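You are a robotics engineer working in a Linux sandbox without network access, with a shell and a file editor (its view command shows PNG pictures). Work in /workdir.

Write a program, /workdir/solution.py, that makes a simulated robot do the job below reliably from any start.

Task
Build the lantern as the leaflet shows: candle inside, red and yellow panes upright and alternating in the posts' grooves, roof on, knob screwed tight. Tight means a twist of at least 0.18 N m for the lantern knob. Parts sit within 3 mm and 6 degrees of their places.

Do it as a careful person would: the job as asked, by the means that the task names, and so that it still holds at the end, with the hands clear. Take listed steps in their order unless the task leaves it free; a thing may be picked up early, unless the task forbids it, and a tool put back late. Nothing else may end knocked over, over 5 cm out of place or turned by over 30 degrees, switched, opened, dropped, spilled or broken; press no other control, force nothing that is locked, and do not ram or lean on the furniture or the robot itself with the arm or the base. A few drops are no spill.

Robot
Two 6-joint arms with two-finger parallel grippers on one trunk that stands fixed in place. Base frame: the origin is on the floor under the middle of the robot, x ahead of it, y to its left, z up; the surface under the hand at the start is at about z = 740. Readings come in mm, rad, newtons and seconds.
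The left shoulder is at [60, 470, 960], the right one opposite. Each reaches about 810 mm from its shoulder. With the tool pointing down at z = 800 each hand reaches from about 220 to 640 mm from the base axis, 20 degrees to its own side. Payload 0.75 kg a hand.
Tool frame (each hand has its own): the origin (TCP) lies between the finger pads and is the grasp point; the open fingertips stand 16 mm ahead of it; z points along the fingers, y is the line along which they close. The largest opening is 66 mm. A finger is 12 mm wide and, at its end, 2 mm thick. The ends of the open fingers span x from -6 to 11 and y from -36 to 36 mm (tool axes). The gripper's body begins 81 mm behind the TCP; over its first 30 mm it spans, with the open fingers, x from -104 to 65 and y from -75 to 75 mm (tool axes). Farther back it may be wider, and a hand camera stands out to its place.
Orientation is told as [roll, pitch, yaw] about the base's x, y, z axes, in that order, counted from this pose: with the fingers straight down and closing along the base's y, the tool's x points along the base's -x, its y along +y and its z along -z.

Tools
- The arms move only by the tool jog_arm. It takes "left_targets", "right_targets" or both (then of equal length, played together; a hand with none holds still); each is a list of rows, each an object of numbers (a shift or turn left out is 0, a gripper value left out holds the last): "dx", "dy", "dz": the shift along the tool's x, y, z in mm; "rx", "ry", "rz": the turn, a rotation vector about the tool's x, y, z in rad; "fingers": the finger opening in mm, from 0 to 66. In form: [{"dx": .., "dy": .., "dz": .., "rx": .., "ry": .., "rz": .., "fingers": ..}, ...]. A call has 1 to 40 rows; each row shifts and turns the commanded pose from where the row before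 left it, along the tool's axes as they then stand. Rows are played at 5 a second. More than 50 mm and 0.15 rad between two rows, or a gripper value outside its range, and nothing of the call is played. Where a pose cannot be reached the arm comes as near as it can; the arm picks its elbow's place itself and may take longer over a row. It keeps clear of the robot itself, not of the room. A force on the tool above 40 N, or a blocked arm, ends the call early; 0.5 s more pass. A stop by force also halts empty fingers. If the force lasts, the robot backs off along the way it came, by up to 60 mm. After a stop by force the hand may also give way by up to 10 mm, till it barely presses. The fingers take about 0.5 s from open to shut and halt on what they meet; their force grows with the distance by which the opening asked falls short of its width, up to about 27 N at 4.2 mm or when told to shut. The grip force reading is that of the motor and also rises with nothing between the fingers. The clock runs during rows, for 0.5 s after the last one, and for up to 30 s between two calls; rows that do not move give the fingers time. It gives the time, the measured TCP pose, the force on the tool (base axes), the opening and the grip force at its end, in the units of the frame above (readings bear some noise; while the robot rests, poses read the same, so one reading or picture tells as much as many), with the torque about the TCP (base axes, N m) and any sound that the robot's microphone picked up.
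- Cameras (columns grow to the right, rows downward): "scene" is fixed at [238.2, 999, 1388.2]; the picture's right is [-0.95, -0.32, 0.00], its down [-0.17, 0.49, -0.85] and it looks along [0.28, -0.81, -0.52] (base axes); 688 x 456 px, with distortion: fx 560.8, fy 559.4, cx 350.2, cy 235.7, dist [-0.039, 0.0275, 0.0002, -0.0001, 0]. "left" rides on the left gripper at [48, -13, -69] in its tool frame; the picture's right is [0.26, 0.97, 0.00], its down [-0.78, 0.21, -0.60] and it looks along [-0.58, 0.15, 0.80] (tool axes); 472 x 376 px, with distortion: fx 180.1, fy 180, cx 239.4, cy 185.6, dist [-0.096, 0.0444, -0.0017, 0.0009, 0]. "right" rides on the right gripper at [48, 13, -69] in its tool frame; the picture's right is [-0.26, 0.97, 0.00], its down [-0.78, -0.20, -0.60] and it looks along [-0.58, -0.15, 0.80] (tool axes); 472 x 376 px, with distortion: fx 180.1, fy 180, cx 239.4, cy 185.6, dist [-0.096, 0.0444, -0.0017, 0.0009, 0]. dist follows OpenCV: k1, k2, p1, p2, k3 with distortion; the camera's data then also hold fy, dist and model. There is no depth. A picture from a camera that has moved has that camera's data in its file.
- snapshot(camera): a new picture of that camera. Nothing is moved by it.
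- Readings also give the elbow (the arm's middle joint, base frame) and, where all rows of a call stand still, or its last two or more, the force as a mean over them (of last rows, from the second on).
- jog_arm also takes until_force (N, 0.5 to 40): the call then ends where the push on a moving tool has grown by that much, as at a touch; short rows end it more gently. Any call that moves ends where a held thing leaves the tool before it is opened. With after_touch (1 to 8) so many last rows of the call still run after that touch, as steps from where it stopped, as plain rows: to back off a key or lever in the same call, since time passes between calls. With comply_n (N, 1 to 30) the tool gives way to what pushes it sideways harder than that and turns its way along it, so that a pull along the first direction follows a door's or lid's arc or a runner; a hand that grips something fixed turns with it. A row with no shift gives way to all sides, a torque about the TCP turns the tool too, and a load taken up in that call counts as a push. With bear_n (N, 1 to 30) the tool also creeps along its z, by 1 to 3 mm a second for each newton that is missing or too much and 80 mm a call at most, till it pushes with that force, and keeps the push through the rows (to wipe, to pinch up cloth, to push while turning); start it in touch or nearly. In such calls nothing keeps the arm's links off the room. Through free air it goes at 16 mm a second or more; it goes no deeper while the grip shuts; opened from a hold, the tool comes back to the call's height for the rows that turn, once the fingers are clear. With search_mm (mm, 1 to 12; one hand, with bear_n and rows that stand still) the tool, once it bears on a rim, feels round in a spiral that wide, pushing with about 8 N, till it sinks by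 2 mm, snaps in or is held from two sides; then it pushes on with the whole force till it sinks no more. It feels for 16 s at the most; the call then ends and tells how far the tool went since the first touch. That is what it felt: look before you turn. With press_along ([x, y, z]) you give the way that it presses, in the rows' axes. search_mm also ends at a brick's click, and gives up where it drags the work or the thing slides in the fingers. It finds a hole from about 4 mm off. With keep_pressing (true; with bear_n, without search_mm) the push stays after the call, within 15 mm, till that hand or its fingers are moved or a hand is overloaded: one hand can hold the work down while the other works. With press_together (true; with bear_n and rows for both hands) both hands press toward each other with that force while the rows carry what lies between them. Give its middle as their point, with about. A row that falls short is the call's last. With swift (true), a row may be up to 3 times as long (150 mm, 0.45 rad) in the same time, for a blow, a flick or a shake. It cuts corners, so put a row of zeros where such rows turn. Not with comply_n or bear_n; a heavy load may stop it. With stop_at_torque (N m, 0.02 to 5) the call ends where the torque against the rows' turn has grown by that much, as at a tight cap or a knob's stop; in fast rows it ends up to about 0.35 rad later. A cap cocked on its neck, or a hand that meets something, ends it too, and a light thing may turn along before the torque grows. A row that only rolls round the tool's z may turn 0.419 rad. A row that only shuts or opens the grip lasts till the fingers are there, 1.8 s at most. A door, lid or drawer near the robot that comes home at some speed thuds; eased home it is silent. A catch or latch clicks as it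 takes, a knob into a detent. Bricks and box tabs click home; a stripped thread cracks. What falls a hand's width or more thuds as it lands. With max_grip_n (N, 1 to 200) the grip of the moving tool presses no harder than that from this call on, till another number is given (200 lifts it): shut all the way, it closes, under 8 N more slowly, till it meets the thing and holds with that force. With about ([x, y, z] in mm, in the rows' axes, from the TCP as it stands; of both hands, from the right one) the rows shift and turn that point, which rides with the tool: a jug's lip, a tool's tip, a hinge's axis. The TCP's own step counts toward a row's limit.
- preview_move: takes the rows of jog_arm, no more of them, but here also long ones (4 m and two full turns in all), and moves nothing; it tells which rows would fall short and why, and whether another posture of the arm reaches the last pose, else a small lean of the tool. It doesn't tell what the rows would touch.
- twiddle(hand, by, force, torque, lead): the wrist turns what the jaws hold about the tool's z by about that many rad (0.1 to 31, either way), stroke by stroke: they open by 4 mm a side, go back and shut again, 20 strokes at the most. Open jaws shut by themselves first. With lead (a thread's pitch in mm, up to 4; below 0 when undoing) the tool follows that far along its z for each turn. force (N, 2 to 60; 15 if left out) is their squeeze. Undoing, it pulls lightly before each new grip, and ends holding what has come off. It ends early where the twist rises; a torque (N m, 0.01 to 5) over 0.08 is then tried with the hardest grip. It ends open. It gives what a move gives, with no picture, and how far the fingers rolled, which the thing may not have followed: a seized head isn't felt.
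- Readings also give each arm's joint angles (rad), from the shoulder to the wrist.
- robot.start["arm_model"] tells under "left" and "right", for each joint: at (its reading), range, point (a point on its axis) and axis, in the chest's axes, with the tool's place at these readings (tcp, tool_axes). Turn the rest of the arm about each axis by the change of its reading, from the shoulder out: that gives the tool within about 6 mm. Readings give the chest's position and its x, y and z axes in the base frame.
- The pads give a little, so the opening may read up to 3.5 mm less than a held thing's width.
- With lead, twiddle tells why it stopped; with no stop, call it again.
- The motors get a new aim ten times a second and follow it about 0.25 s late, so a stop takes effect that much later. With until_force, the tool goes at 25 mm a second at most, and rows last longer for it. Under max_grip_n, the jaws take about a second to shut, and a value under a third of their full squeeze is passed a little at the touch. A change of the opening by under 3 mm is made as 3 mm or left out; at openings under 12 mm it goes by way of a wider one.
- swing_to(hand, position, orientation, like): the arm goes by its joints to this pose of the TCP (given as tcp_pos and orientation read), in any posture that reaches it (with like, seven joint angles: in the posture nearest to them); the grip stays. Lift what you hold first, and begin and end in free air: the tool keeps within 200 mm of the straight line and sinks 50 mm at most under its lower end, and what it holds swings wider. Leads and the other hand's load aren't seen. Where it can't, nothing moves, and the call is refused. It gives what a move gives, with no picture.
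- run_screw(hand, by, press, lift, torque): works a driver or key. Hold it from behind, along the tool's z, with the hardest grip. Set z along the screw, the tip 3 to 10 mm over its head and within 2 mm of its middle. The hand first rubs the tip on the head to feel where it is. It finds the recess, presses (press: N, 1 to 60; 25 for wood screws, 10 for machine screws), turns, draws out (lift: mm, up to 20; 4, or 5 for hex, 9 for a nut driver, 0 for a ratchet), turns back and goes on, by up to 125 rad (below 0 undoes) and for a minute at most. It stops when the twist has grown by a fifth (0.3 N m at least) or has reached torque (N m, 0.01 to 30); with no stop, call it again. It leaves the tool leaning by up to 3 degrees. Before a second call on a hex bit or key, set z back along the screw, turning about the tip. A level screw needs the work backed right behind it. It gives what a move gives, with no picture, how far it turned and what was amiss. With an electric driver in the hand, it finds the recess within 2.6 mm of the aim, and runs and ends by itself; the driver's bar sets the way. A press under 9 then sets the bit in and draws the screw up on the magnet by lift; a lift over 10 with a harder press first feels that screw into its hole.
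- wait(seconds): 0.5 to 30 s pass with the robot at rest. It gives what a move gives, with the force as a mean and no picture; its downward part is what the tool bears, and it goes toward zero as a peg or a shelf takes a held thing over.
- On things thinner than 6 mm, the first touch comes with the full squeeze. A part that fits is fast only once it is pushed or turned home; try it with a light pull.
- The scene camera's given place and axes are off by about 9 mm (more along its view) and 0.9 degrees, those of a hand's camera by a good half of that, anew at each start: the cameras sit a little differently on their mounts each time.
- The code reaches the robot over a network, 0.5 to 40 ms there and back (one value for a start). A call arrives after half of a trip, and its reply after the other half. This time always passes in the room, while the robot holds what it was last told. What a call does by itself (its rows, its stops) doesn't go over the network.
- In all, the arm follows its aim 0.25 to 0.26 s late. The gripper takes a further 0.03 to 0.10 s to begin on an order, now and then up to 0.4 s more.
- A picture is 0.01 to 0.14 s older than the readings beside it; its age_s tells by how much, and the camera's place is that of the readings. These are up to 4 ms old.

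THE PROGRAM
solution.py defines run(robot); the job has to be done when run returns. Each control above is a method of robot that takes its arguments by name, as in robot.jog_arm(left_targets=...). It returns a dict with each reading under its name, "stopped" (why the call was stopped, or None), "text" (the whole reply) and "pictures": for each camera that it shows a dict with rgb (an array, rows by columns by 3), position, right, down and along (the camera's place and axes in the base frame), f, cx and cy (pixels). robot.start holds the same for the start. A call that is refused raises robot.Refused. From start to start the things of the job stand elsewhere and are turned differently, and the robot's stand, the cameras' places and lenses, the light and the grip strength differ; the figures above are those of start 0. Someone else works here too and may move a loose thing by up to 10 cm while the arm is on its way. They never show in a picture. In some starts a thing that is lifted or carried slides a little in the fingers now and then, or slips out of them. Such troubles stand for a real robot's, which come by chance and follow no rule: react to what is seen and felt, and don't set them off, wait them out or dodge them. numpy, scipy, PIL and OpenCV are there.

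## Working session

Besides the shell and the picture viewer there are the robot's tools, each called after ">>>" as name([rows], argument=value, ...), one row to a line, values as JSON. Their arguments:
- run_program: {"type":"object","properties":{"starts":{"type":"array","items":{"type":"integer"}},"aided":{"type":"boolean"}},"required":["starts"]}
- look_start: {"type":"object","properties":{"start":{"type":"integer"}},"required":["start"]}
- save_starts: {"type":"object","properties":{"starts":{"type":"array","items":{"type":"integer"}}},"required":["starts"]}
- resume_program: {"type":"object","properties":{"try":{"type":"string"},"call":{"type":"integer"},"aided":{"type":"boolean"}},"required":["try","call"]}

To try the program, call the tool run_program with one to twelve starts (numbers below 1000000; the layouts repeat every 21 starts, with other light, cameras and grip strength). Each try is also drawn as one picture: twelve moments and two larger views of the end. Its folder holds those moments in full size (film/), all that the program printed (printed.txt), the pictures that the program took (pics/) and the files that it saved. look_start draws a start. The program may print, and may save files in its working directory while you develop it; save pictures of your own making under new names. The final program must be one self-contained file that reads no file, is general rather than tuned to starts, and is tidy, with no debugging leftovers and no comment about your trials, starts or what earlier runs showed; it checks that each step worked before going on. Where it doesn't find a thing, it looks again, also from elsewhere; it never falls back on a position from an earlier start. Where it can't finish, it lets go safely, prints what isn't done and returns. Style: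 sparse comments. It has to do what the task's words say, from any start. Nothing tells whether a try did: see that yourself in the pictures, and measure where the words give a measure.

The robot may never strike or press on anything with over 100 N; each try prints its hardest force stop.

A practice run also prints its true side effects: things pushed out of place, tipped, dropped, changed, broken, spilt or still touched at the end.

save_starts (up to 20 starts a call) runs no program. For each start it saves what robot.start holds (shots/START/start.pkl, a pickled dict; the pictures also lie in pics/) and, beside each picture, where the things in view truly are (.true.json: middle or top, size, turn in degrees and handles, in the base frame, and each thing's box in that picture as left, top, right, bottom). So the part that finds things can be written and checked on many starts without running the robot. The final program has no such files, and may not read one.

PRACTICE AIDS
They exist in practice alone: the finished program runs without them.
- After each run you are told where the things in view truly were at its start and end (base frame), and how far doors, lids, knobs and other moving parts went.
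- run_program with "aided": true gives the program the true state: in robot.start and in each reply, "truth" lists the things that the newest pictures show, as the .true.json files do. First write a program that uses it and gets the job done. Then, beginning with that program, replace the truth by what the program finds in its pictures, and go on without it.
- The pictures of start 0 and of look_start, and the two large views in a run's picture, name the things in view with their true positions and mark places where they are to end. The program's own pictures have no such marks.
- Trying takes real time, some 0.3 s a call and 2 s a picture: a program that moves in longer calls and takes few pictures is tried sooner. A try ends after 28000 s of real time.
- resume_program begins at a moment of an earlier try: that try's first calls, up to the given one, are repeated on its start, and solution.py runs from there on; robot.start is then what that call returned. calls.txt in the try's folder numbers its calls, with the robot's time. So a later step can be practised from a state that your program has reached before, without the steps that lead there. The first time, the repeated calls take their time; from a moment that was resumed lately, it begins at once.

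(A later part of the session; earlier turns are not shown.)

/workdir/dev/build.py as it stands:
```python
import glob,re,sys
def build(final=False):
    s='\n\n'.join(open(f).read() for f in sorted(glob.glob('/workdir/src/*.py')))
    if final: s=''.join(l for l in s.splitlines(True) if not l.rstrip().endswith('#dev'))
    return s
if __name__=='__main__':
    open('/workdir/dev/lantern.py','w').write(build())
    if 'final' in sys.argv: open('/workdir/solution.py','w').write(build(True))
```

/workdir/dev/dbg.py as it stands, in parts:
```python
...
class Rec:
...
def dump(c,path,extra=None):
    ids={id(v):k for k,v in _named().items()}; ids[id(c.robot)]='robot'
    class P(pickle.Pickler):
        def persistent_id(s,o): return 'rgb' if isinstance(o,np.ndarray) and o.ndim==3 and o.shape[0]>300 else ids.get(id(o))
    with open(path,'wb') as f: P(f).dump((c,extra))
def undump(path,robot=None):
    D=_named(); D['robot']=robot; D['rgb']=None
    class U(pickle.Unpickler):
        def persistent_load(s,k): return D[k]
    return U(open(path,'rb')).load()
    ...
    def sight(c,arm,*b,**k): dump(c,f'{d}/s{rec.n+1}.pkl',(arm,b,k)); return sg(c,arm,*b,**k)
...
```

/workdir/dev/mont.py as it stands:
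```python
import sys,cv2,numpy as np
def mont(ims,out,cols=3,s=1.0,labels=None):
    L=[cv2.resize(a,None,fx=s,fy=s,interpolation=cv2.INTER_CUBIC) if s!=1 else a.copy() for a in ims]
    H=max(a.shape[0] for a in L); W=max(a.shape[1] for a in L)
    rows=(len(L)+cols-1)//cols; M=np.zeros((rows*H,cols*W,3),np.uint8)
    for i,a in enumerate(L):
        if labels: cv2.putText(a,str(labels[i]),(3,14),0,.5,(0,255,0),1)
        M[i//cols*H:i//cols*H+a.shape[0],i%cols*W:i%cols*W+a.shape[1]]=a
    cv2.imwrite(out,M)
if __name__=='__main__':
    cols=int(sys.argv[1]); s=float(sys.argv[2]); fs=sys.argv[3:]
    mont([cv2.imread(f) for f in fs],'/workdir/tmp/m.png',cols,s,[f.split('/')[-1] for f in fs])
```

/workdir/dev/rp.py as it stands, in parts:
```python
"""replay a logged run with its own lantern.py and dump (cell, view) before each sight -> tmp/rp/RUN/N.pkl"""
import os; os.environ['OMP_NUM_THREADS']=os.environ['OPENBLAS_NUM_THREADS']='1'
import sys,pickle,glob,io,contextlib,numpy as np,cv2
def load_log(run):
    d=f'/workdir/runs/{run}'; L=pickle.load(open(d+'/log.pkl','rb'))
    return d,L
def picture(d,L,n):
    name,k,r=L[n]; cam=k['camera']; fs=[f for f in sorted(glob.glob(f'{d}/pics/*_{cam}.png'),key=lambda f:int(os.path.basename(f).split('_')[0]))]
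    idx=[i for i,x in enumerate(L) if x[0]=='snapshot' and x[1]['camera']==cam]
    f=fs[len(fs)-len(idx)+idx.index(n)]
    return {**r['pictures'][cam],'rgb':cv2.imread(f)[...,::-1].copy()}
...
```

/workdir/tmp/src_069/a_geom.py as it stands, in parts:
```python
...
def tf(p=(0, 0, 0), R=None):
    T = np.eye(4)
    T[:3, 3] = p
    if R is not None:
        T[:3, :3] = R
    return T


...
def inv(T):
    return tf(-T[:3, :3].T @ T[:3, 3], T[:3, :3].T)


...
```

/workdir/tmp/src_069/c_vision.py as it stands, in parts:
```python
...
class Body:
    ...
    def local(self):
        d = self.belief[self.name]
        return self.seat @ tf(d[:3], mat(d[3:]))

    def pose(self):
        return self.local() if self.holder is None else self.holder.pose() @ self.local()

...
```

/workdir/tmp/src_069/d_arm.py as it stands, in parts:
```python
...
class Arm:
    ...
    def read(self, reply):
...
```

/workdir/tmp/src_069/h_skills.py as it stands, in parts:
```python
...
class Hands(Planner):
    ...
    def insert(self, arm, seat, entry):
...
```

```bash
cd /workdir && sed -n 95,333p src/c_vision.py
```

```text
        origin = (eye - T[:3, 3]) @ T[:3, :3]
        front1, front2 = (((origin - shape.a) * n).sum(1) > 0 for n in (shape.n1, shape.n2))
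        edge = np.flatnonzero(np.where(shape.smooth, front1 ^ front2, front1 | front2))
        a, b = unit(shape.a[edge] - origin), unit(shape.b[edge] - origin)
        pixels = norm(a - b) * view.f[0]
        count = np.clip(np.round(pixels / gap), pixels > .8, 80).astype(int)
        t = (np.arange(count.sum()) - np.repeat(np.cumsum(count) - count, count) + .5) / np.repeat(count, count)
        edge = np.repeat(edge, count)
        near, far = norm(shape.a[edge] - origin), norm(shape.b[edge] - origin)
        t = t * near / (t * near + (1 - t) * far)
        X = shape.a[edge] + t[:, None] * (shape.b[edge] - shape.a[edge])
        keep = view.sees(view.project(apply(T, X)))
        edge, X, t = edge[keep], X[keep], t[keep]
        W = apply(T, X)
        uv, ray = view.project(W), W - eye
        along = unit(shape.b[edge] - shape.a[edge]) @ T[:3, :3].T
        side = unit(np.cross(ray, along)) * norm(ray)[:, None] / view.f[0]
        outward = (shape.n1[edge] + shape.n2[edge]) @ T[:3, :3].T * .03
        hit, colour = cast([(shape, T), *others], eye,
                           np.vstack([ray + outward] + [ray + k * side for k in (.7, -.7, 2, -2)]))
        colour = colour.reshape(5, len(ray), 3)
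        step = (colour[1] - colour[2]) @ TONE
        normal = unit(view.project(W + .1 * along) - uv)[:, ::-1] * [-1, 1]
        normal *= np.sign(((view.project(W + side) - uv) * normal).sum(1))[:, None]
        clean = np.nan_to_num(norm(colour[3] - colour[1]) + norm(colour[4] - colour[2]), nan=9) < .25
        keep = ((1 - hit[:len(ray)]) * norm(ray) < .3) & (np.nan_to_num(norm(step)) > .11)
        self.edge, self.t, self.X, self.uv, self.normal, self.step, self.clean = (
            v[keep] for v in (edge, t, X, uv, normal, step, clean))
        self.found, self.weight = self.uv, np.zeros(len(self.uv))

    def __len__(self):
        return len(self.uv)

    def agreement(self, view, uv, blur, pick=slice(None)):
        """How well the steps show at uv (trials x points x 2), from 0 to 1 for each trial."""
        image = view.blurred(blur)
        normal, step = self.normal[pick] * blur, self.step[pick]
        seen = sample(image, uv + normal) - sample(image, uv - normal)
        along = (seen * unit(step)).sum(-1)
        return (np.clip(along / (.35 * norm(step)), 0, 1) * np.clip(along / (norm(seen) + 1e-6), 0, 1)
                * view.sees(uv)).mean(-1)

    def match(self, view, reach, around=None):
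        """Finds each point's step within reach pixels along its normal."""
        around = self.uv if around is None else around
        s = np.arange(-reach - 1.5, reach + 1.51, .5)
        tangent = self.normal[:, ::-1] * [1, -1]
        uv = (around[:, None, None] + s[None, :, None, None] * self.normal[:, None, None]
              + np.array([-1., 0, 1])[None, None, :, None] * tangent[:, None, None])
        profile = sample(view.tone, uv).mean(2)
        seen, s = profile[:, 3:] - profile[:, :-3], (s[3:] + s[:-3]) / 2
        along = np.einsum('nsc,nc->ns', seen, unit(self.step))
        strength = np.minimum(along, .5 * norm(self.step)[:, None]) * np.clip(along / (norm(seen) + 1e-6), 0, 1)
        peak = (along[:, 1:-1] >= along[:, :-2]) & (along[:, 1:-1] > along[:, 2:])
        score = np.where(peak, strength[:, 1:-1] * (1 - .5 * (s[1:-1] / (reach + .5)) ** 2), 0)
        i, j = np.arange(len(self)), score.argmax(1) + 1
        a, b, c = along[i, j - 1], along[i, j], along[i, j + 1]
        offset = s[j] + .25 * np.clip((a - c) / np.minimum(a - 2 * b + c, -1e-6), -1, 1)
        self.found = around + offset[:, None] * self.normal
        self.weight = np.clip((score[i, j - 1] - .025) / .06, 0, 1) * np.where(self.clean, 1, .3) * view.sees(self.found)

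    def misses(self, view, T):
        return ((view.project(apply(T, self.X)) - self.found) * self.normal).sum(1)

    def fit(self, view, T):
        good = (self.weight > 0) & (np.abs(self.misses(view, T)) < 1)
        return np.average(good, weights=np.minimum(norm(self.step), .5) * np.where(self.clean, 1, .4))


# ---------------------------------------------------------------- what is known

class Belief:
    """One Gaussian over the arms' errors and the poses of all things, in named blocks."""

    def __init__(self):
        self.x, self.P, self.blocks = np.zeros(0), np.zeros((0, 0)), {}

    def reset(self, name, sigma):
        if name not in self.blocks:
            self.blocks[name] = np.arange(len(sigma)) + len(self.x)
            self.x, self.P = np.pad(self.x, (0, len(sigma))), np.pad(self.P, (0, len(sigma)))
        i = self.blocks[name]
        self.x[i] = self.P[i, :] = self.P[:, i] = 0
        self.loosen(name, sigma)

    def loosen(self, name, sigma, basis=None):
        i = self.blocks[name]
        root = np.diag(sigma) if basis is None else basis * sigma
        self.P[np.ix_(i, i)] += root @ root.T

    def __getitem__(self, name):
        return self.x[self.blocks[name]]

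    def slopes(self, pose, names):
        """The twist of pose() per unit of each state."""
        J, start = np.zeros((6, len(self.x))), pose()
        for i in np.concatenate([self.blocks[n] for n in names]):
            if self.P[i, i] > 0:
                self.x[i] += 1e-5
                moved = pose()
                self.x[i] -= 1e-5
                S = moved[:3, :3] @ start[:3, :3].T
                J[:, i] = np.r_[moved[:3, 3] - start[:3, 3], S[2, 1], S[0, 2], S[1, 0]] * 1e5
        return J


class Body:
    """A thing whose pose is that of its holder (None for the room), a seat on it and a small unknown rest."""

    def __init__(self, belief, name, shape):
        self.belief, self.name, self.shape = belief, name, shape
        self.holder = self.seat = self.grasp = self.home = None
        self.fit, self.points, self.missing, self.tumbled = 0.0, 0, False, False
        self.leans, self.shown_at, self.seen_from = [], [], []

    def put(self, holder, seat, sigma=np.zeros(6)):
        self.holder, self.seat = holder, seat
        self.belief.reset(self.name, sigma)

    def loosen(self, sigma, frame):
        """Adds doubt along and about the axes of a frame in the room."""
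        F = inv(self.pose()) @ frame
        R = F[:3, :3]
        self.belief.loosen(self.name, sigma, np.block([[R, np.cross(F[:3, 3], R.T).T], [np.zeros((3, 3)), R]]))

    def middle(self):
        return apply(self.pose(), self.shape.middle)

    def root(self):
        """The body that bears this one and is itself in a hand or on the table."""
        return self.holder.root() if isinstance(self.holder, Body) else self

    def local(self):
        d = self.belief[self.name]
        return self.seat @ tf(d[:3], mat(d[3:]))

    def pose(self):
        return self.local() if self.holder is None else self.holder.pose() @ self.local()

    def names(self):
        return [self.name] + ([] if self.holder is None else self.holder.names())

    def seen(self, fit=.6, points=12):
        return self.fit >= fit and self.points >= points


def relative_slopes(belief, camera, body, camera_slopes):
    """Twist of the body against the camera, about the body's origin, per unit of each state."""
    J = belief.slopes(body.pose, body.names()) - camera_slopes
    J[:3] -= np.cross(camera_slopes[3:].T, body.pose()[:3, 3] - camera.pose()[:3, 3]).T
    return J


def twist_slopes(view, T, X, pivot=None):
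    """Pixels per unit of twist of the pose T about its origin or a pivot: points x 2 x 6."""
    W = apply(T, X)
    A = view.slopes(W)
    return np.concatenate([A, np.cross((W - (T[:3, 3] if pivot is None else pivot))[:, None], A)], 2)


def search(parts, spread, effort=1.0):
    """The (score, twist) that lays some (view, outline, slopes) best on their pictures; spread is its covariance."""
    total = sum(len(outline) for _, outline, _ in parts)
    pick = slice(None, None, total // 120 + 1)
    values, vectors = np.linalg.eigh(spread)
    root = vectors * np.sqrt(np.maximum(values, 0))
    Bs = [A[pick] @ root for _, _, A in parts]
    B = np.concatenate(Bs)
    sharpness = np.einsum('nck,ncl->kl', B, B) / len(B)
    rng = np.random.default_rng(0)
    mean, cov = np.zeros(6), np.eye(6) * 1.4
    for count, blur in ((2500, 2.2), (700, 1.7), (400, 1.3), (300, 1.0)):
        trials = np.vstack([mean, rng.multivariate_normal(mean, cov, int(count * effort))])
        score = sum(outline.agreement(view, outline.uv[pick] + np.moveaxis(B @ trials.T, 2, 0), blur, pick) * len(outline)
                    for (view, outline, _), B in zip(parts, Bs)) / total
        order = np.argsort(.004 * (trials ** 2).sum(1) - score)
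        mean = trials[order[0]]
        near = trials[order[:int(25 * effort ** .5)]] - mean
        cov = np.linalg.inv(np.linalg.inv(near.T @ near / len(near) + np.eye(6) * 1e-3) + sharpness / (1.5 * blur) ** 2)
    return score[order[0]], root @ mean


def absorb(belief, view, camera, bodies, backdrop):
    """Updates the belief with the edges of the bodies in one picture, leaving out those that do not fit."""
    x0, bodies = belief.x.copy(), list(bodies)
    while bodies:
        belief.x = x0.copy()
        H, outlines = fit_edges(belief, view, camera, bodies, backdrop)
        for body in bodies:
            outline = outlines.get(body)
            body.points = len(outline) if outline else 0
            body.fit = outline.fit(view, body.pose()) if outline else 0.0
        bad = [b for b in outlines if b.fit < .45]
        if not bad:
            P = np.linalg.solve(np.eye(len(H)) + belief.P @ H, belief.P)
            belief.P = (P + P.T) / 2
            view.outlines = outlines
            return
        worst = min(b.fit for b in bad)
        bodies = [b for b in outlines if b.fit >= min(.45, worst + .15)]
    belief.x = x0
    view.T = camera.pose()


def fit_edges(belief, view, camera, bodies, backdrop):
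    x0, n = belief.x.copy(), len(belief.x)
    H, outlines = np.zeros((n, n)), {}
    for stage in range(3):
        view.T = camera.pose()
        scene = {b: (b.shape, b.pose()) for b in [*backdrop, *bodies]}
        camera_slopes = belief.slopes(camera.pose, camera.names())
        outlines, slopes = {}, {}
        for body in bodies:
            outline = Outline(view, *scene[body], [v for b, v in scene.items() if b is not body])
            if len(outline) < 8:
                continue
            J = relative_slopes(belief, camera, body, camera_slopes)
            around, reach = None, (3, 2.5, 1.5)[stage]
            if stage == 0:
                A, spread = twist_slopes(view, body.pose(), outline.X), J @ belief.P @ J.T
                if np.einsum('nck,kl,ncl->', A, spread, A) / len(A) > 1.5 ** 2:
                    around = outline.uv + A @ search([(view, outline, A)], spread)[1]
            outline.match(view, reach, around)
            outlines[body], slopes[body] = outline, J
        for step in range(3):
            H, g = np.zeros((n, n)), np.zeros(n)
            for body, outline in outlines.items():
                T = body.pose()
                A = np.einsum('nc,nck->nk', outline.normal, twist_slopes(view, T, outline.X))
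                miss = outline.misses(view, T)
                # The points of one edge share much of their error.
                w = outline.weight / (.3 ** 2 + .2 ** 2 * np.bincount(outline.edge)[outline.edge])
                if stage or step:
                    w = w / (1 + (miss / (1.5, .8, .5)[stage]) ** 2)
                H += slopes[body].T @ (A.T @ (w[:, None] * A)) @ slopes[body]
                g += slopes[body].T @ (A.T @ (w * miss))
            belief.x = x0 + np.linalg.solve(np.eye(n) + belief.P @ H, belief.P @ (H @ (belief.x - x0) - g))
            view.T = camera.pose()
    return H, outlines
```

```bash
cd /workdir/dev && python3 build.py && cat > kz.py <<'E'
import os; os.environ['OMP_NUM_THREADS']=os.environ['OPENBLAS_NUM_THREADS']='1'
import glob,io,contextlib,re,sys
from dbg import *
from rp import load_log,picture
class One:
    def __init__(s,d,L,n): s.d,s.L,s.n=d,L,n-1; s.start=L[0][2]
    def snapshot(s,camera): s.n+=1; return {'pictures':{camera:picture(s.d,s.L,s.n)}}
for d in sorted(glob.glob('/workdir/runs/0[3-6]*/ck')):
    run=d.split('/')[-2]
    if not os.path.exists(d+'/../log.pkl') or not os.path.exists(d+'/../out.txt'): continue
    txt=open(d+'/../out.txt').read()
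    m=re.findall(r'home +t=(\d+) tip=\[(.*?)\].*\n(?:    sight.*\n)*   seated knob',txt)
    if not m: continue
    t=int(m[-1][0]); home=float(m[-1][1].split()[-1])
    dd,L=load_log(run); fs=sorted((int(os.path.basename(f)[1:-4]) for f in glob.glob(d+'/s*.pkl')),reverse=True)
    try:
      for n in fs:
        if n>=len(L) or L[n-1][2].get('time',1e9)>t or L[n-1][2].get('time',0)<t-60: continue
        c,(arm,b,k)=undump(f'{d}/s{n}.pkl')
        if c.knob in b and c.base in b and k.get('scale')==1 and not k.get('aside'):
            x,P,seat=c.belief.x.copy(),c.belief.P.copy(),c.knob.seat.copy(); z0=c.knob.local()[:3,3]; out=[]
            for e,sc in ((0,1),(0,5),(4,1),(4,3),(4,5),(-4,1),(-4,3),(-4,5)):
                c.belief.x,c.belief.P=x.copy(),P.copy(); c.knob.seat=tf(e*np.array([-.5,0,.86]))@seat; c.robot=One(dd,L,n)
                with contextlib.redirect_stdout(io.StringIO()): c.sight(arm,*b,scale=sc)
                out.append((c.knob.local()[:3,3]-z0)[2])
            print(run,n,f'home {home:4.1f} free-home {home-(out[1]-out[0]):4.1f}',np.round(out,1),re.findall(r'fetch knob \S+ (\S+)',txt)[-1],flush=True); break
    except Exception as e: print(run,'ERR',repr(e)[:80])
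E
timeout 550 python3 kz.py
```

```text
030_start1 ERR IndexError('list index out of range')
030_start3 ERR IndexError('list index out of range')
031_start13 ERR IndexError('list index out of range')
032_start26 ERR IndexError('list index out of range')
032_start29 ERR IndexError('list index out of range')
032_start31 ERR IndexError('list index out of range')
032_start35 ERR IndexError('list index out of range')
032_start37 ERR IndexError('list index out of range')
032_start39 ERR IndexError('list index out of range')
033_start22 ERR IndexError('list index out of range')
033_start32 ERR IndexError('list index out of range')
033_start42 ERR IndexError('list index out of range')
033_start51 ERR IndexError('list index out of range')
037_start40 ERR IndexError('list index out of range')
037_start48 ERR IndexError('list index out of range')
037_start49 ERR IndexError('list index out of range')
037_start50 ERR IndexError('list index out of range')
037_start54 ERR IndexError('list index out of range')
037_start72 ERR IndexError('list index out of range')
043_start46 ERR IndexError('list index out of range')
043_start63 ERR IndexError('list index out of range')
043_start69 ERR IndexError('list index out of range')
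043_start76 ERR IndexError('list index out of range')
043_start93 ERR IndexError('list index out of range')
048_start135 ERR IndexError('list index out of range')
048_start60 ERR IndexError('list index out of range')
048_start61 ERR IndexError('list index out of range')
048_start97 ERR IndexError('list index out of range')
051_start62 571 home  1.0 free-home  1.2 [-1.8 -2.  -1.  -1.9 -2.  -2.5 -2.4 -2.2] r-120>l0
051_start91 491 home  2.9 free-home  3.2 [-1.3 -1.6 -0.3 -1.6 -1.6 -1.9 -1.7 -1.7] r-128>l0
053_start34 440 home  1.0 free-home  1.4 [-1.1 -1.6 -0.2 -1.2 -1.5 -2.  -1.8 -1.7] r110>l0
053_start38 471 home  0.8 free-home  1.0 [-0.8 -1.  -0.3 -0.8 -0.9 -1.2 -1.4 -1. ] r-128>l0
053_start41 567 home  2.7 free-home  2.7 [-0.7 -0.6  0.3 -0.1 -0.4 -2.1 -1.8 -2. ] r-120>l0
053_start83 489 home  2.2 free-home  2.3 [-0.3 -0.4 -0.1 -0.5 -0.5 -0.6 -0.5 -0.5] r-120>l0
053_start85 450 home  1.6 free-home  1.5 [2.1 2.2 2.5 2.2 2.2 1.6 2.1 2.2] r-128>l0
055_start112 455 home  1.4 free-home  1.6 [-1.1 -1.3 -0.6 -1.1 -1.2 -1.6 -1.4 -1.3] r-128>l0
055_start36 446 home  2.8 free-home  3.1 [-1.  -1.3 -0.5 -1.2 -1.2 -1.5 -1.4 -1.3] r-128>l0
055_start64 447 home  0.9 free-home  0.8 [-0.1  0.   3.4  3.4  2.5 -3.4 -3.4 -3.4] r-128>l0
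055_start65 492 home  1.2 free-home  1.4 [-0.6 -0.8  0.2 -0.5 -0.7 -1.2 -0.8 -1. ] r-120>l0
055_start66 447 home  1.8 free-home  2.2 [-1.9 -2.3 -1.4 -2.1 -2.2 -2.3 -2.3 -2.3] r110>l0
055_start73 530 home  1.7 free-home  1.6 [0.6 0.7 0.9 0.7 0.7 0.2 0.6 0.6] r110>l0
056_start74 489 home  1.9 free-home  2.4 [-5.1 -5.5 -4.6 -5.4 -5.5 -5.4 -5.5 -5.5] r130>l0
056_start77 489 home  1.4 free-home  1.6 [-1.2 -1.4 -0.8 -1.3 -1.4 -1.7 -2.  -1.9] r110>l0
056_start78 456 home  1.8 free-home  1.9 [-1.2 -1.2 -0.8 -1.1 -1.2 -1.5 -1.3 -1.3] r-128>l0
056_start79 494 home  0.9 free-home  0.9 [-0.2 -0.2  0.  -0.2 -0.2 -0.4 -0.3 -0.2] r-110>l0
056_start80 500 home  1.9 free-home  2.6 [-1.8 -2.5 -1.2 -2.1 -2.3 -3.1 -3.1 -3. ] r-128>l0
056_start81 475 home  1.4 free-home  1.7 [-5.6 -5.9 -5.9 -5.9 -5.9 -6.  -5.9 -6. ] l70>r180>l0
058_start100 488 home  2.4 free-home  2.5 [1.6 1.5 2.1 1.6 1.5 1.1 1.4 1.5] r-110>l0
058_start101 441 home  1.6 free-home  1.9 [-1.4 -1.7 -0.5 -1.5 -1.6 -2.1 -1.9 -1.8] r-128>l0
058_start113 508 home  1.2 free-home  3.1 [-1.1 -3.   0.2 -2.  -2.9 -2.3 -3.  -3.3] r-100>l0
058_start92 761 home  1.9 free-home  2.0 [-0.8 -0.9 -0.5 -0.8 -0.8 -1.  -0.9 -1. ] r110>l0
058_start98 461 home  2.1 free-home  2.2 [-2.  -2.1 -1.6 -2.  -2.1 -2.3 -2.2 -2.1] r110>l0
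058_start99 443 home  1.6 free-home  1.9 [-0.1 -0.4  0.4 -0.5 -0.6 -0.7 -0.7 -1.1] r-128>l0
061_start104 564 home  2.4 free-home  2.4 [-0.7 -0.7 -0.  -0.5 -0.6 -1.6 -1.  -0.8] r130>l0
061_start105 456 home -1.7 free-home -1.7 [ 0.   0.   3.4  3.4  3.4 -3.4 -3.  -2.6] r130>l0
061_start111 688 home  0.3 free-home  2.4 [-0.4 -2.5  0.5 -0.4 -2.1 -1.8 -2.8 -2.8] r-110>l0
061_start115 645 home  1.5 free-home  1.3 [2.1 2.2 2.6 2.4 2.3 0.8 2.1 2.2] l70>r180>l0
061_start133 478 home  2.2 free-home  2.4 [-1.1 -1.2 -0.8 -1.1 -1.2 -1.5 -1.3 -1.3] r-128>l0
061_start156 518 home  0.9 free-home  1.1 [-0.1 -0.3  0.2 -0.2 -0.2 -0.4 -0.3 -0.3] r-110>l0
062_start107 520 home  1.5 free-home  2.1 [-2.  -2.6 -1.4 -2.3 -2.5 -2.6 -2.8 -2.8] r-120>l0
062_start108 455 home  1.8 free-home  1.9 [ 0.1 -0.1  0.6  0.1  0.  -0.4 -0.2 -0.1] r110>l0
062_start117 484 home  1.3 free-home  1.6 [-0.8 -1.1 -0.1 -0.9 -1.  -1.6 -1.3 -1.2] l0
062_start132 485 home  2.4 free-home  2.7 [-1.4 -1.7 -0.9 -1.5 -1.6 -1.8 -1.8 -1.7] r-110>l0
062_start139 497 home  2.3 free-home  2.5 [-0.2 -0.3  0.4 -0.2 -0.3 -0.6 -0.4 -0.4] r-100>l0
064_start201 564 home  2.3 free-home  2.5 [-1.2 -1.4 -0.8 -1.2 -1.4 -1.6 -1.4 -1.4] r-110>l0
064_start202 456 home  2.0 free-home  2.1 [-0.3 -0.4  0.2 -0.3 -0.4 -0.8 -0.5 -0.4] l0
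064_start204 708 home  1.5 free-home  1.8 [-1.2 -1.5 -0.7 -1.3 -1.4 -1.8 -1.6 -1.6] l0
065_start203 73 home  1.3 free-home  3.1 [-1.8 -3.7 -0.1 -2.  -2.5 -2.8 -3.8 -3.8] l0
066_start204 50 home  1.9 free-home  1.9 [-1.  -1.  -0.7 -1.  -1.  -1.4 -1.2 -1.2] l0
069_start204 213 home  2.1 free-home  2.3 [-1.3 -1.6 -0.9 -1.4 -1.5 -1.8 -1.6 -1.6] l0
```

```bash
cd /workdir && for r in 055_start64 061_start105 061_start111 058_start113 065_start203; do echo == $r; awk '/^fetch knob/{p=1} /knob h=/{p=0} p' runs/$r/out.txt | grep -E "over|tried|home|seated|sight" | cut -c1-170 | tail -7; done; python3 - <<'E'
import sys,cv2,glob; sys.path.insert(0,'dev')
from mont import mont
fs=[('055_start64',447),('061_start105',456),('061_start111',688),('058_start113',508),('065_start203',73),('062_start108',455)]
ims=[cv2.imread(f'runs/{r}/ov/{n:04d}_left.jpg') for r,n in fs]
mont([a[330:780,500:950] for a in ims],'tmp/m.png',3,1.15,[f[0] for f in fs])
E
```

```text
== 055_start64
   over (0, 0) t=913 tip=[ 0.5  0.5 10.9] rot=[-0.1 -0.3  0.1] Fz=2.9 inhand=[ 0.1  0.   0.1 -0.  -0.  -0. ] fit=0.46/21
   tried    t=915 tip=[-0.4 -0.2  1. ] rot=[ 0.   0.  -0.1] Fz=5.2
   home     t=916 tip=[-0.1 -0.1  0.9] rot=[ 0.  -0.  -0.1] Fz=10.0
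   seated knob [-1.7 -0.7  3.3] 0.84/98
== 061_start105
    sight ['knob'] 5 [0.73]
    sight ['knob'] 1.0 [0.68]
    sight ['knob'] 5 [0.71]
   over [0. 0.] t=921 tip=[ 0.3 -0.7 11. ] rot=[-0.1  0.4  0.1] Fz=2.6 inhand=[0. 0. 0. 0. 0. 0.] fit=0.40/22
   tried    t=922 tip=[ 0.5 -0.7 -0.1] rot=[-0.  -0.1  0.1] Fz=1.0
   home     t=924 tip=[ 0.8 -0.1 -1.7] rot=[-0.1 -0.4  0.1] Fz=9.5
   seated knob [-0.6 -0.7  2.3] 0.82/98
== 061_start111
   over [0. 0.] t=1472 tip=[0.8 0.9 9.1] rot=[ 0.2  0.3 -0.3] Fz=1.3 inhand=[-0.  -0.2  0.4  0.2  1.8 -0.1] fit=0.65/56
   tried    t=1478 tip=[0.1 0.2 1.4] rot=[-0.  -0.1  0.9] Fz=-3.1
   home     t=1479 tip=[0.3 0.1 0.3] rot=[ 0.  -0.2  0.2] Fz=7.7
   seated knob [-0.7  0.1  2.7] 0.76/102
== 058_start113
   over [0. 0.] t=1032 tip=[-1.4 -0.2  8.6] rot=[ 0.1  0.7 -0.2] Fz=1.6 inhand=[-0.4  0.3  1.1  0.1 -0.7  0. ] fit=0.63/24
   over [0. 0.] t=1034 tip=[-0.9  0.  12.3] rot=[-0.   0.5 -0.1] Fz=2.7 inhand=[-0.5  0.2  1.1  0.1 -0.5  0. ] fit=0.55/25
   tried    t=1040 tip=[-0.6  0.5  1.6] rot=[ 0.  -0.   1.1] Fz=7.0
   home     t=1042 tip=[-0.7  0.6  1.2] rot=[ 0.  -0.   0.4] Fz=12.9
   seated knob [-0.3 -0.6  2.2] 0.82/98
== 065_start203
    sight ['base', 'knob'] 1 [0.95 0.98 0.64]
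   over [0. 0.] t=1208 tip=[-0.   1.3 12.1] rot=[ 0.4  0.6 -0.2] Fz=0.7 inhand=[-2.8 -0.1  2.6  0.8  5.8 -0.1] fit=0.64/92
    sight ['base', 'knob'] 0.1 [0.94 0.99 0.7 ]
   over [0. 0.] t=1210 tip=[ 0.4  1.1 12.4] rot=[0.2 0.3 0.1] Fz=3.2 inhand=[-2.8 -0.1  2.6  0.6  6.5 -0.2] fit=0.70/86
   tried    t=1217 tip=[-0.2 -0.4  1.5] rot=[ 0.2 -0.4 -1.4] Fz=6.1
   home     t=1218 tip=[ 0.3 -0.3  1.3] rot=[ 0.1 -0.7 -0.7] Fz=11.8
   seated knob [-3.2 -0.7  3.9] 0.76/109
```

View /workdir/tmp/m.png

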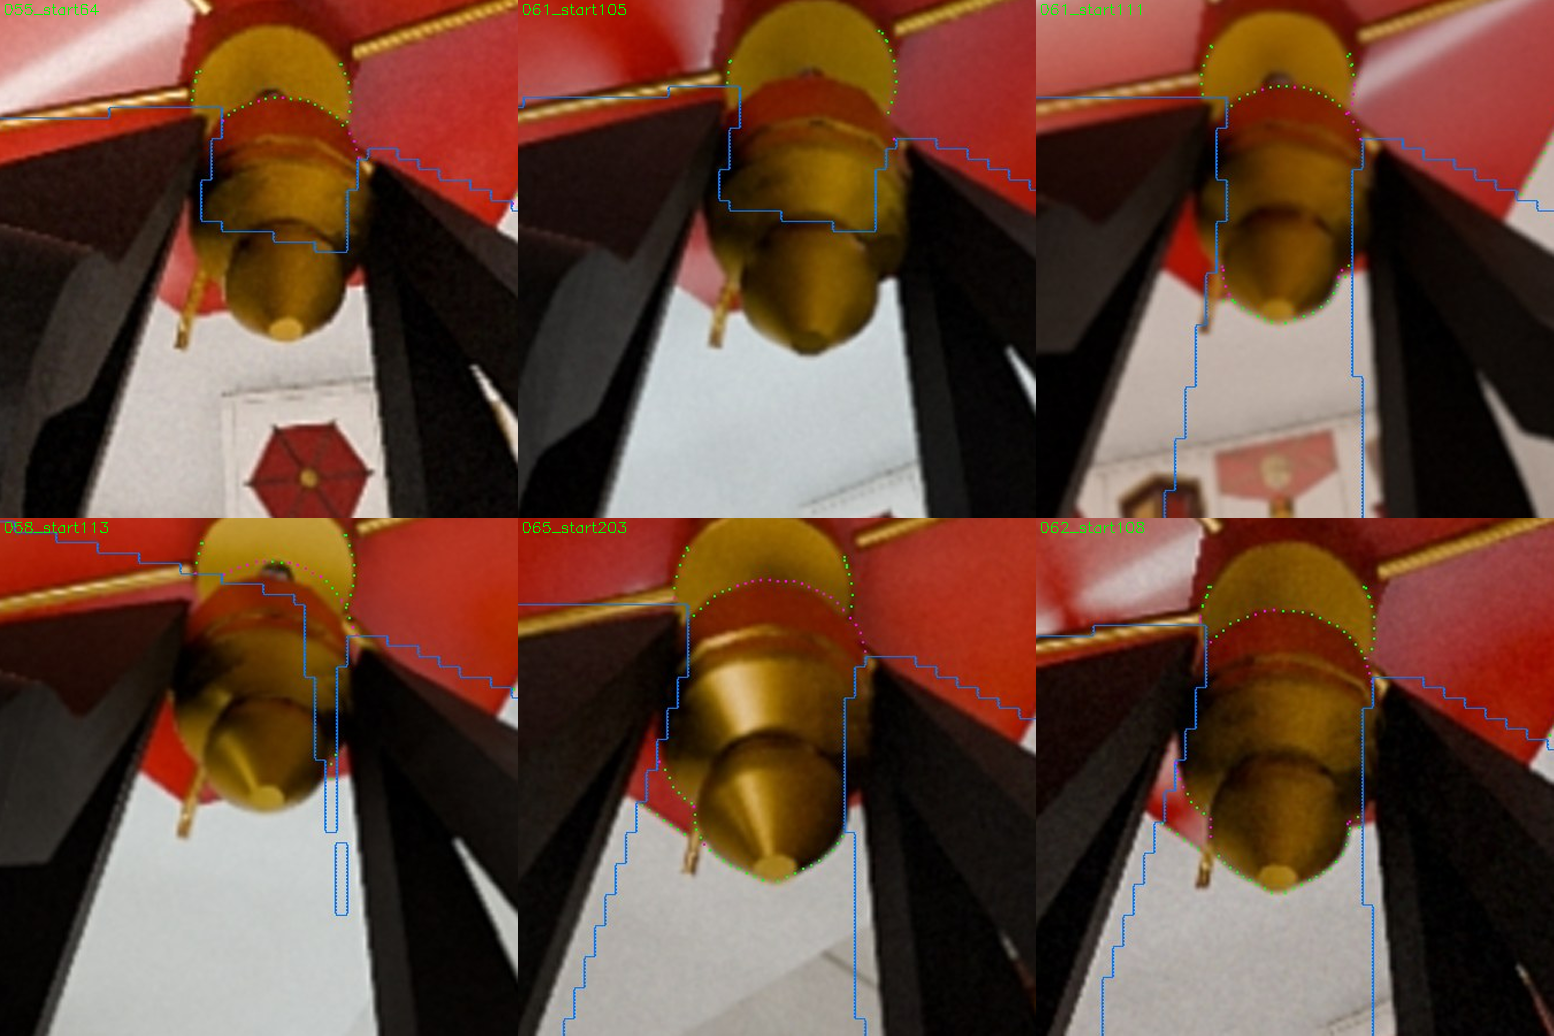

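```bash
cd /workdir && sed -n 1,95p src/c_vision.py
```

```text
# ---------------------------------------------------------------- pictures

TONE = np.array([[.3, .9, .5], [.4, -.9, .5], [.3, 0, -1]], np.float32)


class View:
    """One picture. T is the camera's pose, free marks the pixels that the fingers do not hide."""

    def __init__(self, picture):
        self.rgb = np.asarray(picture['rgb'])[..., :3]
        self.height, self.width = self.rgb.shape[:2]
        self.f = np.array([picture['f'], picture.get('fy', picture['f'])], float)
        self.centre = np.array([picture['cx'], picture['cy']], float)
        self.dist = np.asarray(picture.get('dist', np.zeros(5)), float)
        u, _, v = np.linalg.svd(np.c_[picture['right'], picture['down'], picture['along']])
        self.told = tf(picture['position'], u @ v)
        self.T = self.told
        pixels = self.rgb.reshape(-1, 3)[::7].astype(float)
        bright = pixels.max(1)
        pale = pixels[(pixels.min(1) > .75 * bright) & (bright >= np.percentile(bright, 70))]
        white = np.median(pale, 0) if len(pale) > 50 else np.full(3, 200.0)
        self.img = (self.rgb / np.maximum(white, 120)).astype(np.float32)
        self.tone = self.img @ TONE
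        self.free = np.ones((self.height, self.width), bool)
        self.blurs, self.outlines, self.camera, self.reading = {}, {}, None, None

    def blurred(self, blur):
        if blur not in self.blurs:
            self.blurs[blur] = cv2.GaussianBlur(self.tone, (0, 0), blur)
        return self.blurs[blur]

    def project(self, X):
        P = apply(inv(self.T), X)
        z = np.maximum(P[..., 2], 1.0)
        x, y = P[..., 0] / z, P[..., 1] / z
        r = np.minimum(x * x + y * y, 4)
        k1, k2, p1, p2, k3 = self.dist
        g = 1 + r * (k1 + r * (k2 + r * k3))
        uv = np.stack([x * g + 2 * p1 * x * y + p2 * (r + 2 * x * x),
                       y * g + p1 * (r + 2 * y * y) + 2 * p2 * x * y], -1)
        return np.where(P[..., 2:] > 10, uv * self.f + self.centre, -1e4)

    def rays(self, uv):
        K = np.array([[self.f[0], 0, self.centre[0]], [0, self.f[1], self.centre[1]], [0, 0, 1]])
        xy = cv2.undistortPointsIter(np.asarray(uv, float).reshape(-1, 1, 2), K, self.dist, None, None, (3, 30, 1e-4))
        return np.c_[xy[:, 0], np.ones(len(xy))] @ self.T[:3, :3].T

    def sees(self, uv):
        u, v = uv[..., 0], uv[..., 1]
        inside = (u > 3) & (u < self.width - 4) & (v > 3) & (v < self.height - 4)
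        return inside & self.free[np.clip(v + .5, 0, self.height - 1).astype(int),
                                  np.clip(u + .5, 0, self.width - 1).astype(int)]

    def render(self, scene):
        """The depth and the colour that a scene would have in this picture."""
        us, vs = np.arange(1, self.width + 2, 3), np.arange(1, self.height + 2, 3)
        layers = np.column_stack(cast(scene, self.T[:3, 3], self.rays(grid(us, vs)))).astype(np.float32)
        image = layers.reshape(len(us), len(vs), 4).swapaxes(0, 1).repeat(3, 0).repeat(3, 1)[:self.height, :self.width]
        return image[..., 0], image[..., 1:]

    def hide(self, scene):
        self.free = self.free & (cv2.erode(self.render(scene)[0], np.ones((7, 7))) > 1e8)

    def hide_balls(self, B):
        mask = np.zeros(self.free.shape, np.uint8)
        depth = apply(inv(self.T), B[:, :3])[:, 2]
        for uv, z, r in zip(self.project(B[:, :3]), depth, B[:, 3]):
            if z > r and np.abs(uv).max() < 1500:
                cv2.circle(mask, tuple(np.round(uv).astype(int).tolist()), int(1.15 * r / z * self.f[0] + 3), 1, -1)
        self.free = self.free & (mask == 0)

    def sees_past(self, B, X):
        """Which points are in the picture and not in line with one of some balls."""
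        to_balls = B[:, :3] - self.T[:3, 3]
        misses = norm(to_balls)[:, None] ** 2 - (to_balls @ unit(X - self.T[:3, 3]).T) ** 2
        return self.sees(self.project(X)) & (misses > (1.15 * B[:, 3:] + 6) ** 2).all(0)

    def slopes(self, X):
        """Pixels per mm of shift along each room axis: points x 2 x 3."""
        return np.stack([self.project(X + d) - self.project(X - d) for d in np.eye(3) * .01], -1) * 50


def sample(image, uv):
    maps = uv.reshape(len(uv), -1, 2).astype(np.float32)
    parts = [cv2.remap(image, m[..., 0], m[..., 1], cv2.INTER_LINEAR, borderMode=cv2.BORDER_REPLICATE)
             for m in np.array_split(maps, len(maps) // 30000 + 1)]
    return np.concatenate(parts).reshape(uv.shape[:-1] + image.shape[2:])


class Outline:
    """The visible edge points of a shape, with the step in colour that is due across each."""

    def __init__(self, view, shape, T, others=(), gap=2.5):
        eye = view.T[:3, 3]
        origin = (eye - T[:3, 3]) @ T[:3, :3]
```

```bash
cd /workdir/dev && python3 - <<'E'
import sys,cv2,glob
from dbg import *
from mont import mont
from rp import load_log
ims=[];lab=[]
for r,n in [('055_start64',447),('061_start105',456),('058_start113',508)]:
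    c,(arm,b,k)=undump(f'../runs/{r}/ck/s{n}.pkl'); print(r,(inv(arm.pose())@arm.camera.pose())[:3,3].round(1),arm.opening)
    d,L=load_log(r)
    for lo,hi in ((0,5),(14,20),(24,30)):
        ms=[i for i,x in enumerate(L) if x[0]=='snapshot' and x[1]['camera']=='left' and lo<L[i-1][2].get('left_grip_width',99)<hi and os.path.exists(f'../runs/{r}/ov/{i:04d}_left.jpg')]
        ims.append(cv2.imread(f'../runs/{r}/ov/{ms[-1]:04d}_left.jpg')); lab.append(f'{r} {ms[-1]}')
mont(ims,'../tmp/m.png',3,.38,lab)
E
```

```text
055_start64 [ 47.6 -17.  -74.3] 27.7
061_start105 [ 44.1 -17.1 -69.5] 27.7
058_start113 [ 43.2 -14.1 -74.5] 27.5
```

View /workdir/tmp/m.png

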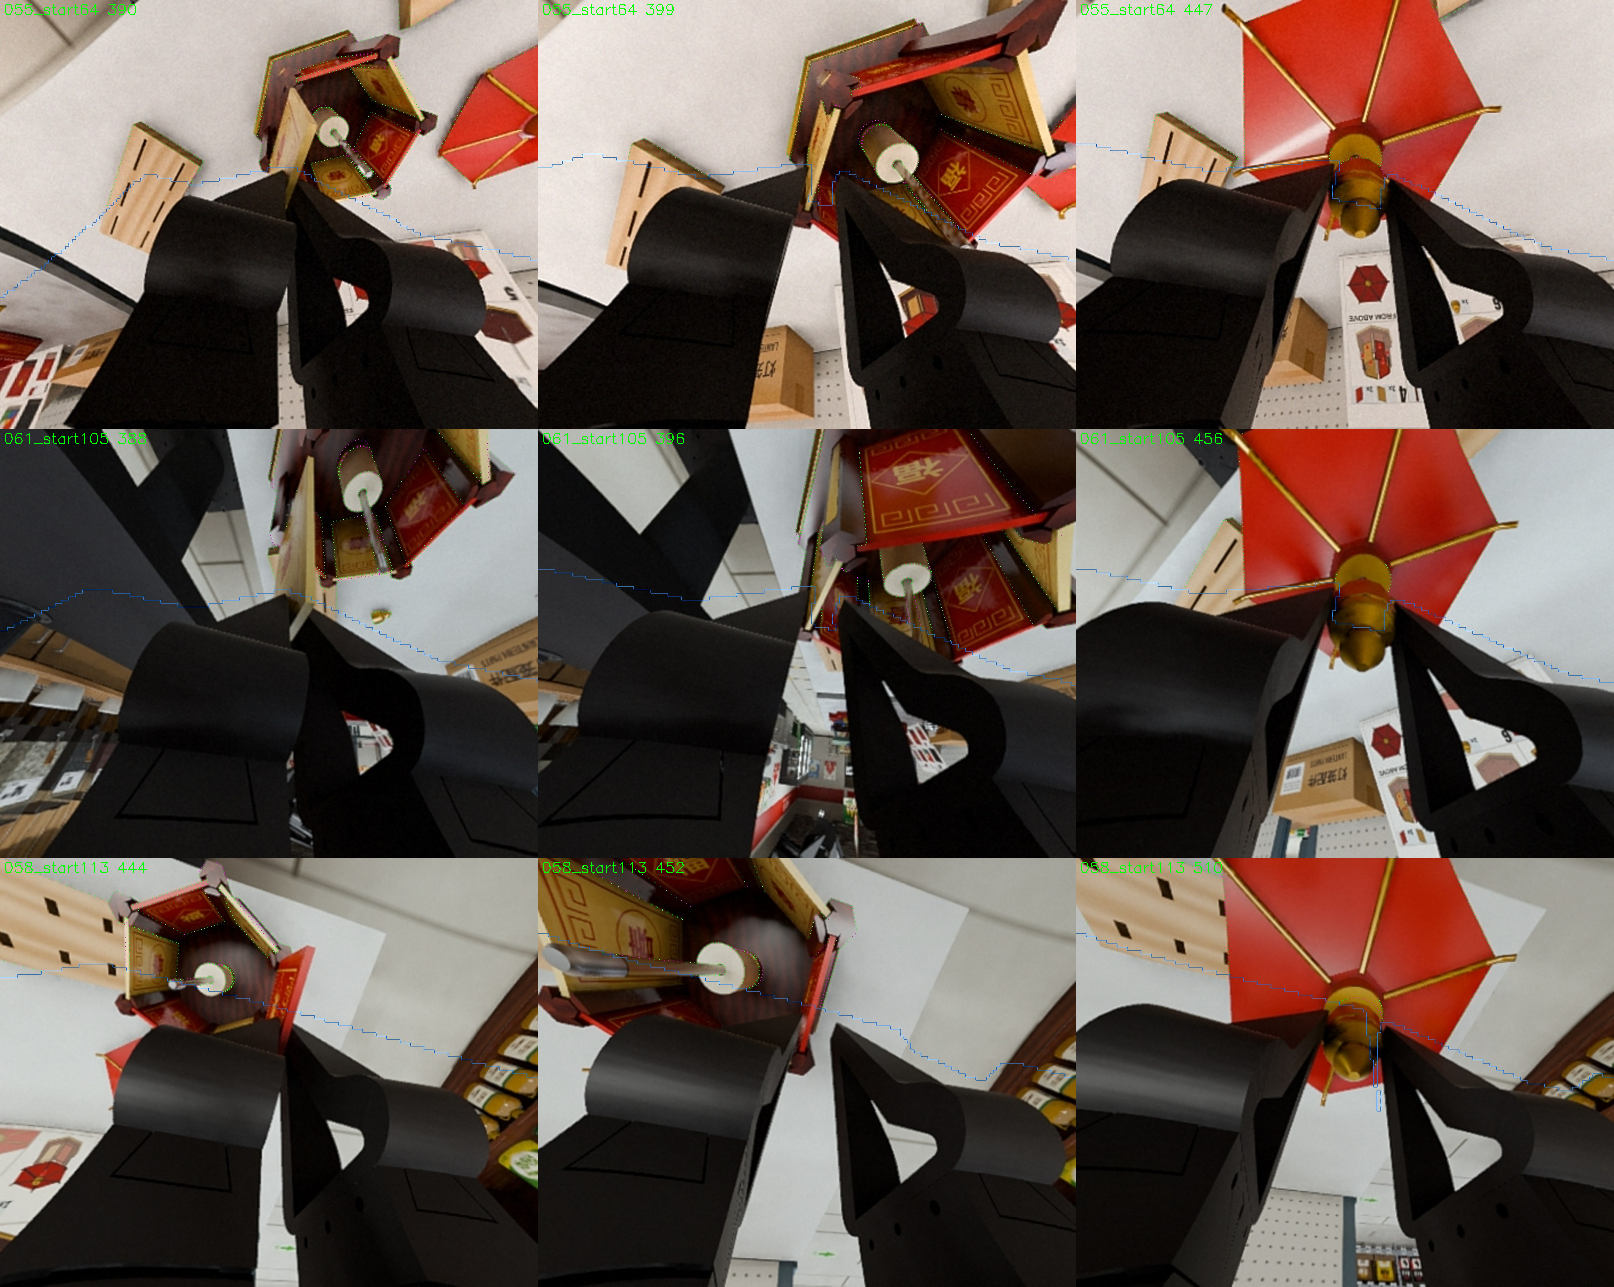

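```bash
cd /workdir/dev && cat > fm1.py <<'E'
import os; os.environ['OMP_NUM_THREADS']=os.environ['OPENBLAS_NUM_THREADS']='1'
import glob,sys
from dbg import *
from rp import load_log
D=[]
for d in sorted(glob.glob('/workdir/runs/0[56]*/ck')):
    run=d.split('/')[-2]
    if not '053'<=run[:3]<='064' or not os.path.exists(d+'/../log.pkl'): continue
    dd,L=load_log(run); fs=sorted(int(os.path.basename(f)[1:-4]) for f in glob.glob(d+'/s*.pkl'))
    if len(L)<400 or not fs: continue
    c,_=undump(f'{d}/s{fs[-1]}.pkl')
    for arm in c.arms:
        cam=arm.name; files=sorted(glob.glob(f'{dd}/pics/*_{cam}.png'),key=lambda f:int(os.path.basename(f).split('_')[0]))
        idx=[i for i,x in enumerate(L) if x[0]=='snapshot' and x[1]['camera']==cam]; files=files[len(files)-len(idx):]; G={}
        for i,f in zip(idx,files):
            j=i
            while cam+'_grip_width' not in L[j][2]: j-=1
            w=L[j][2][cam+'_grip_width']; G.setdefault(round(w),[]).append((w,f,i))
        for k,g in G.items():
            if len(g)<6: continue
            im=np.percentile([cv2.imread(f).max(2) for w,f,i in g[:20]],85,axis=0).astype('uint8')
            D.append(dict(run=run,cam=cam,w=np.median([x[0] for x in g]),n=len(g),im=im,T=inv(arm.pose())@arm.camera.pose(),pic=L[g[0][2]][2]['pictures'][cam]))
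pickle.dump(D,open('../tmp/fm.pkl','wb')); print(len(D),Counter(round(d['w']) for d in D))
M=np.array([d['T'][:3,3]*[1,1 if d['cam']=='right' else -1,1] for d in D]); print(M.mean(0),M.std(0),M.min(0),M.max(0))
from mont import mont
S=D[::len(D)//16][:16]
mont([cv2.cvtColor(d['im'],8) for d in S],'../tmp/m.png',4,.8,[f"{d['run']} {d['cam']} {d['w']} {d['n']}" for d in S])
E
timeout 550 python3 fm1.py; grep -n "class Solid" -A32 ../src/a_geom.py; grep -n "^def cast" -A32 ../src/a_geom.py; grep -n FINGERS ../src/*.py
```

```text
410 Counter({36: 84, 23: 64, 2: 56, 38: 42, 17: 42, 31: 42, 42: 36, 16: 34, 60: 6, 41: 2, 48: 1, 34: 1})
[ 47.3   12.51 -69.69] [4.51 3.41 5.27] [ 33.11   4.85 -81.51] [ 58.34  20.2  -57.97]
151:class Solid:
152-    """A convex prism or frustum. Its edges are looked for in pictures unless it is mute."""
153-
154-    def __init__(self, poly, z0, z1, colour, top=None, at=None, smooth=False, mute=False, lid=None):
155-        n = len(poly)
156-        lo = np.c_[poly, np.broadcast_to(z0, n)].astype(float)
157-        hi = np.c_[poly if top is None else top, np.broadcast_to(z1, n)].astype(float)
158-        if at is not None:
159-            lo, hi = apply(at, lo), apply(at, hi)
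160-        i = np.arange(n)
161-        j = np.roll(i, -1)
162-        sides = unit(np.cross(hi[j] - lo, hi - lo[j]))
163-        up, down = (unit(np.cross(v[n // 3] - v[0], v[2 * n // 3] - v[0])) for v in (hi, lo))
164-        self.normals = np.vstack([sides, up, -down])
165-        self.offsets = np.r_[(sides * lo).sum(1), up @ hi[0], -down @ lo[0]]
166-        light = np.full(n + 2, .85) if smooth else .75 + .25 * np.clip(self.normals[:, 2], 0, 1)
167-        self.colour, self.colours = colour, np.outer(light, colour)
168-        self.colours[n] = lid or self.colours[n]
169-        self.corners = np.vstack([lo, hi])
170-        k = 0 if mute else 3 * n
171-        self.a = np.vstack([hi, lo, lo[j]])[:k]
172-        self.b = np.vstack([hi[j], lo[j], hi[j]])[:k]
173-        self.n1 = self.normals[np.r_[i, i, i]][:k]
174-        self.n2 = self.normals[np.r_[[n] * n, [n + 1] * n, j]][:k]
175-        self.smooth = np.r_[[False] * 2 * n, [smooth] * n][:k]
176-        # Beyond a sharp edge, the planes of the faces alone would underrate a distance.
177-        self.bounds = np.vstack([self.normals, unit(self.n1 + self.n2)[(self.n1 * self.n2).sum(1) < -.5]])
178-
179-
180-class Shape:
181-    def __init__(self, *solids):
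182-        self.solids = solids
183-        for key in ('a', 'b', 'n1', 'n2', 'smooth', 'corners'):
192:def cast(scene, eye, rays):
193-    """Where the rays eye + t * ray first hit one of the (shape, pose) pairs, and the colour there."""
194-    t = np.full(len(rays), 1e9)
195-    colour = np.ones((len(rays), 3))
196-    ways = unit(rays)
197-    for shape, T in scene:
198-        to_middle = apply(T, shape.middle) - eye
199-        near = np.flatnonzero(to_middle @ to_middle - (ways @ to_middle) ** 2 < shape.radius ** 2)
200-        if not len(near):
201-            continue
202-        origin = (eye - T[:3, 3]) @ T[:3, :3]
203-        local = (rays[near] @ T[:3, :3]).T
204-        for solid in shape.solids:
205-            slope = solid.normals @ local
206-            slope[np.abs(slope) < 1e-12] = 1e-12
207-            u = (solid.offsets - solid.normals @ origin)[:, None] / slope
208-            entries = np.where(slope < 0, u, -1e9)
209-            enter, leave = entries.max(0), np.where(slope > 0, u, 1e9).min(0)
210-            hit = (enter < leave) & (leave > 0) & (enter < t[near])
211-            t[near[hit]] = enter[hit]
212-            colour[near[hit]] = solid.colours[entries[:, hit].argmax(0)]
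213-    return t, colour
../src/b_shapes.py:52:FINGERS = {side: Shape(
../src/f_cell.py:98:                view.hide([(FINGERS[side], arm.pose() @ tf((0, side * arm.opening / 2, 0))) for side in (1, -1)])
../src/f_find.py:176:            view.hide([(FINGERS[side], tf((0, side * 30, 0))) for side in (1, -1)])
```

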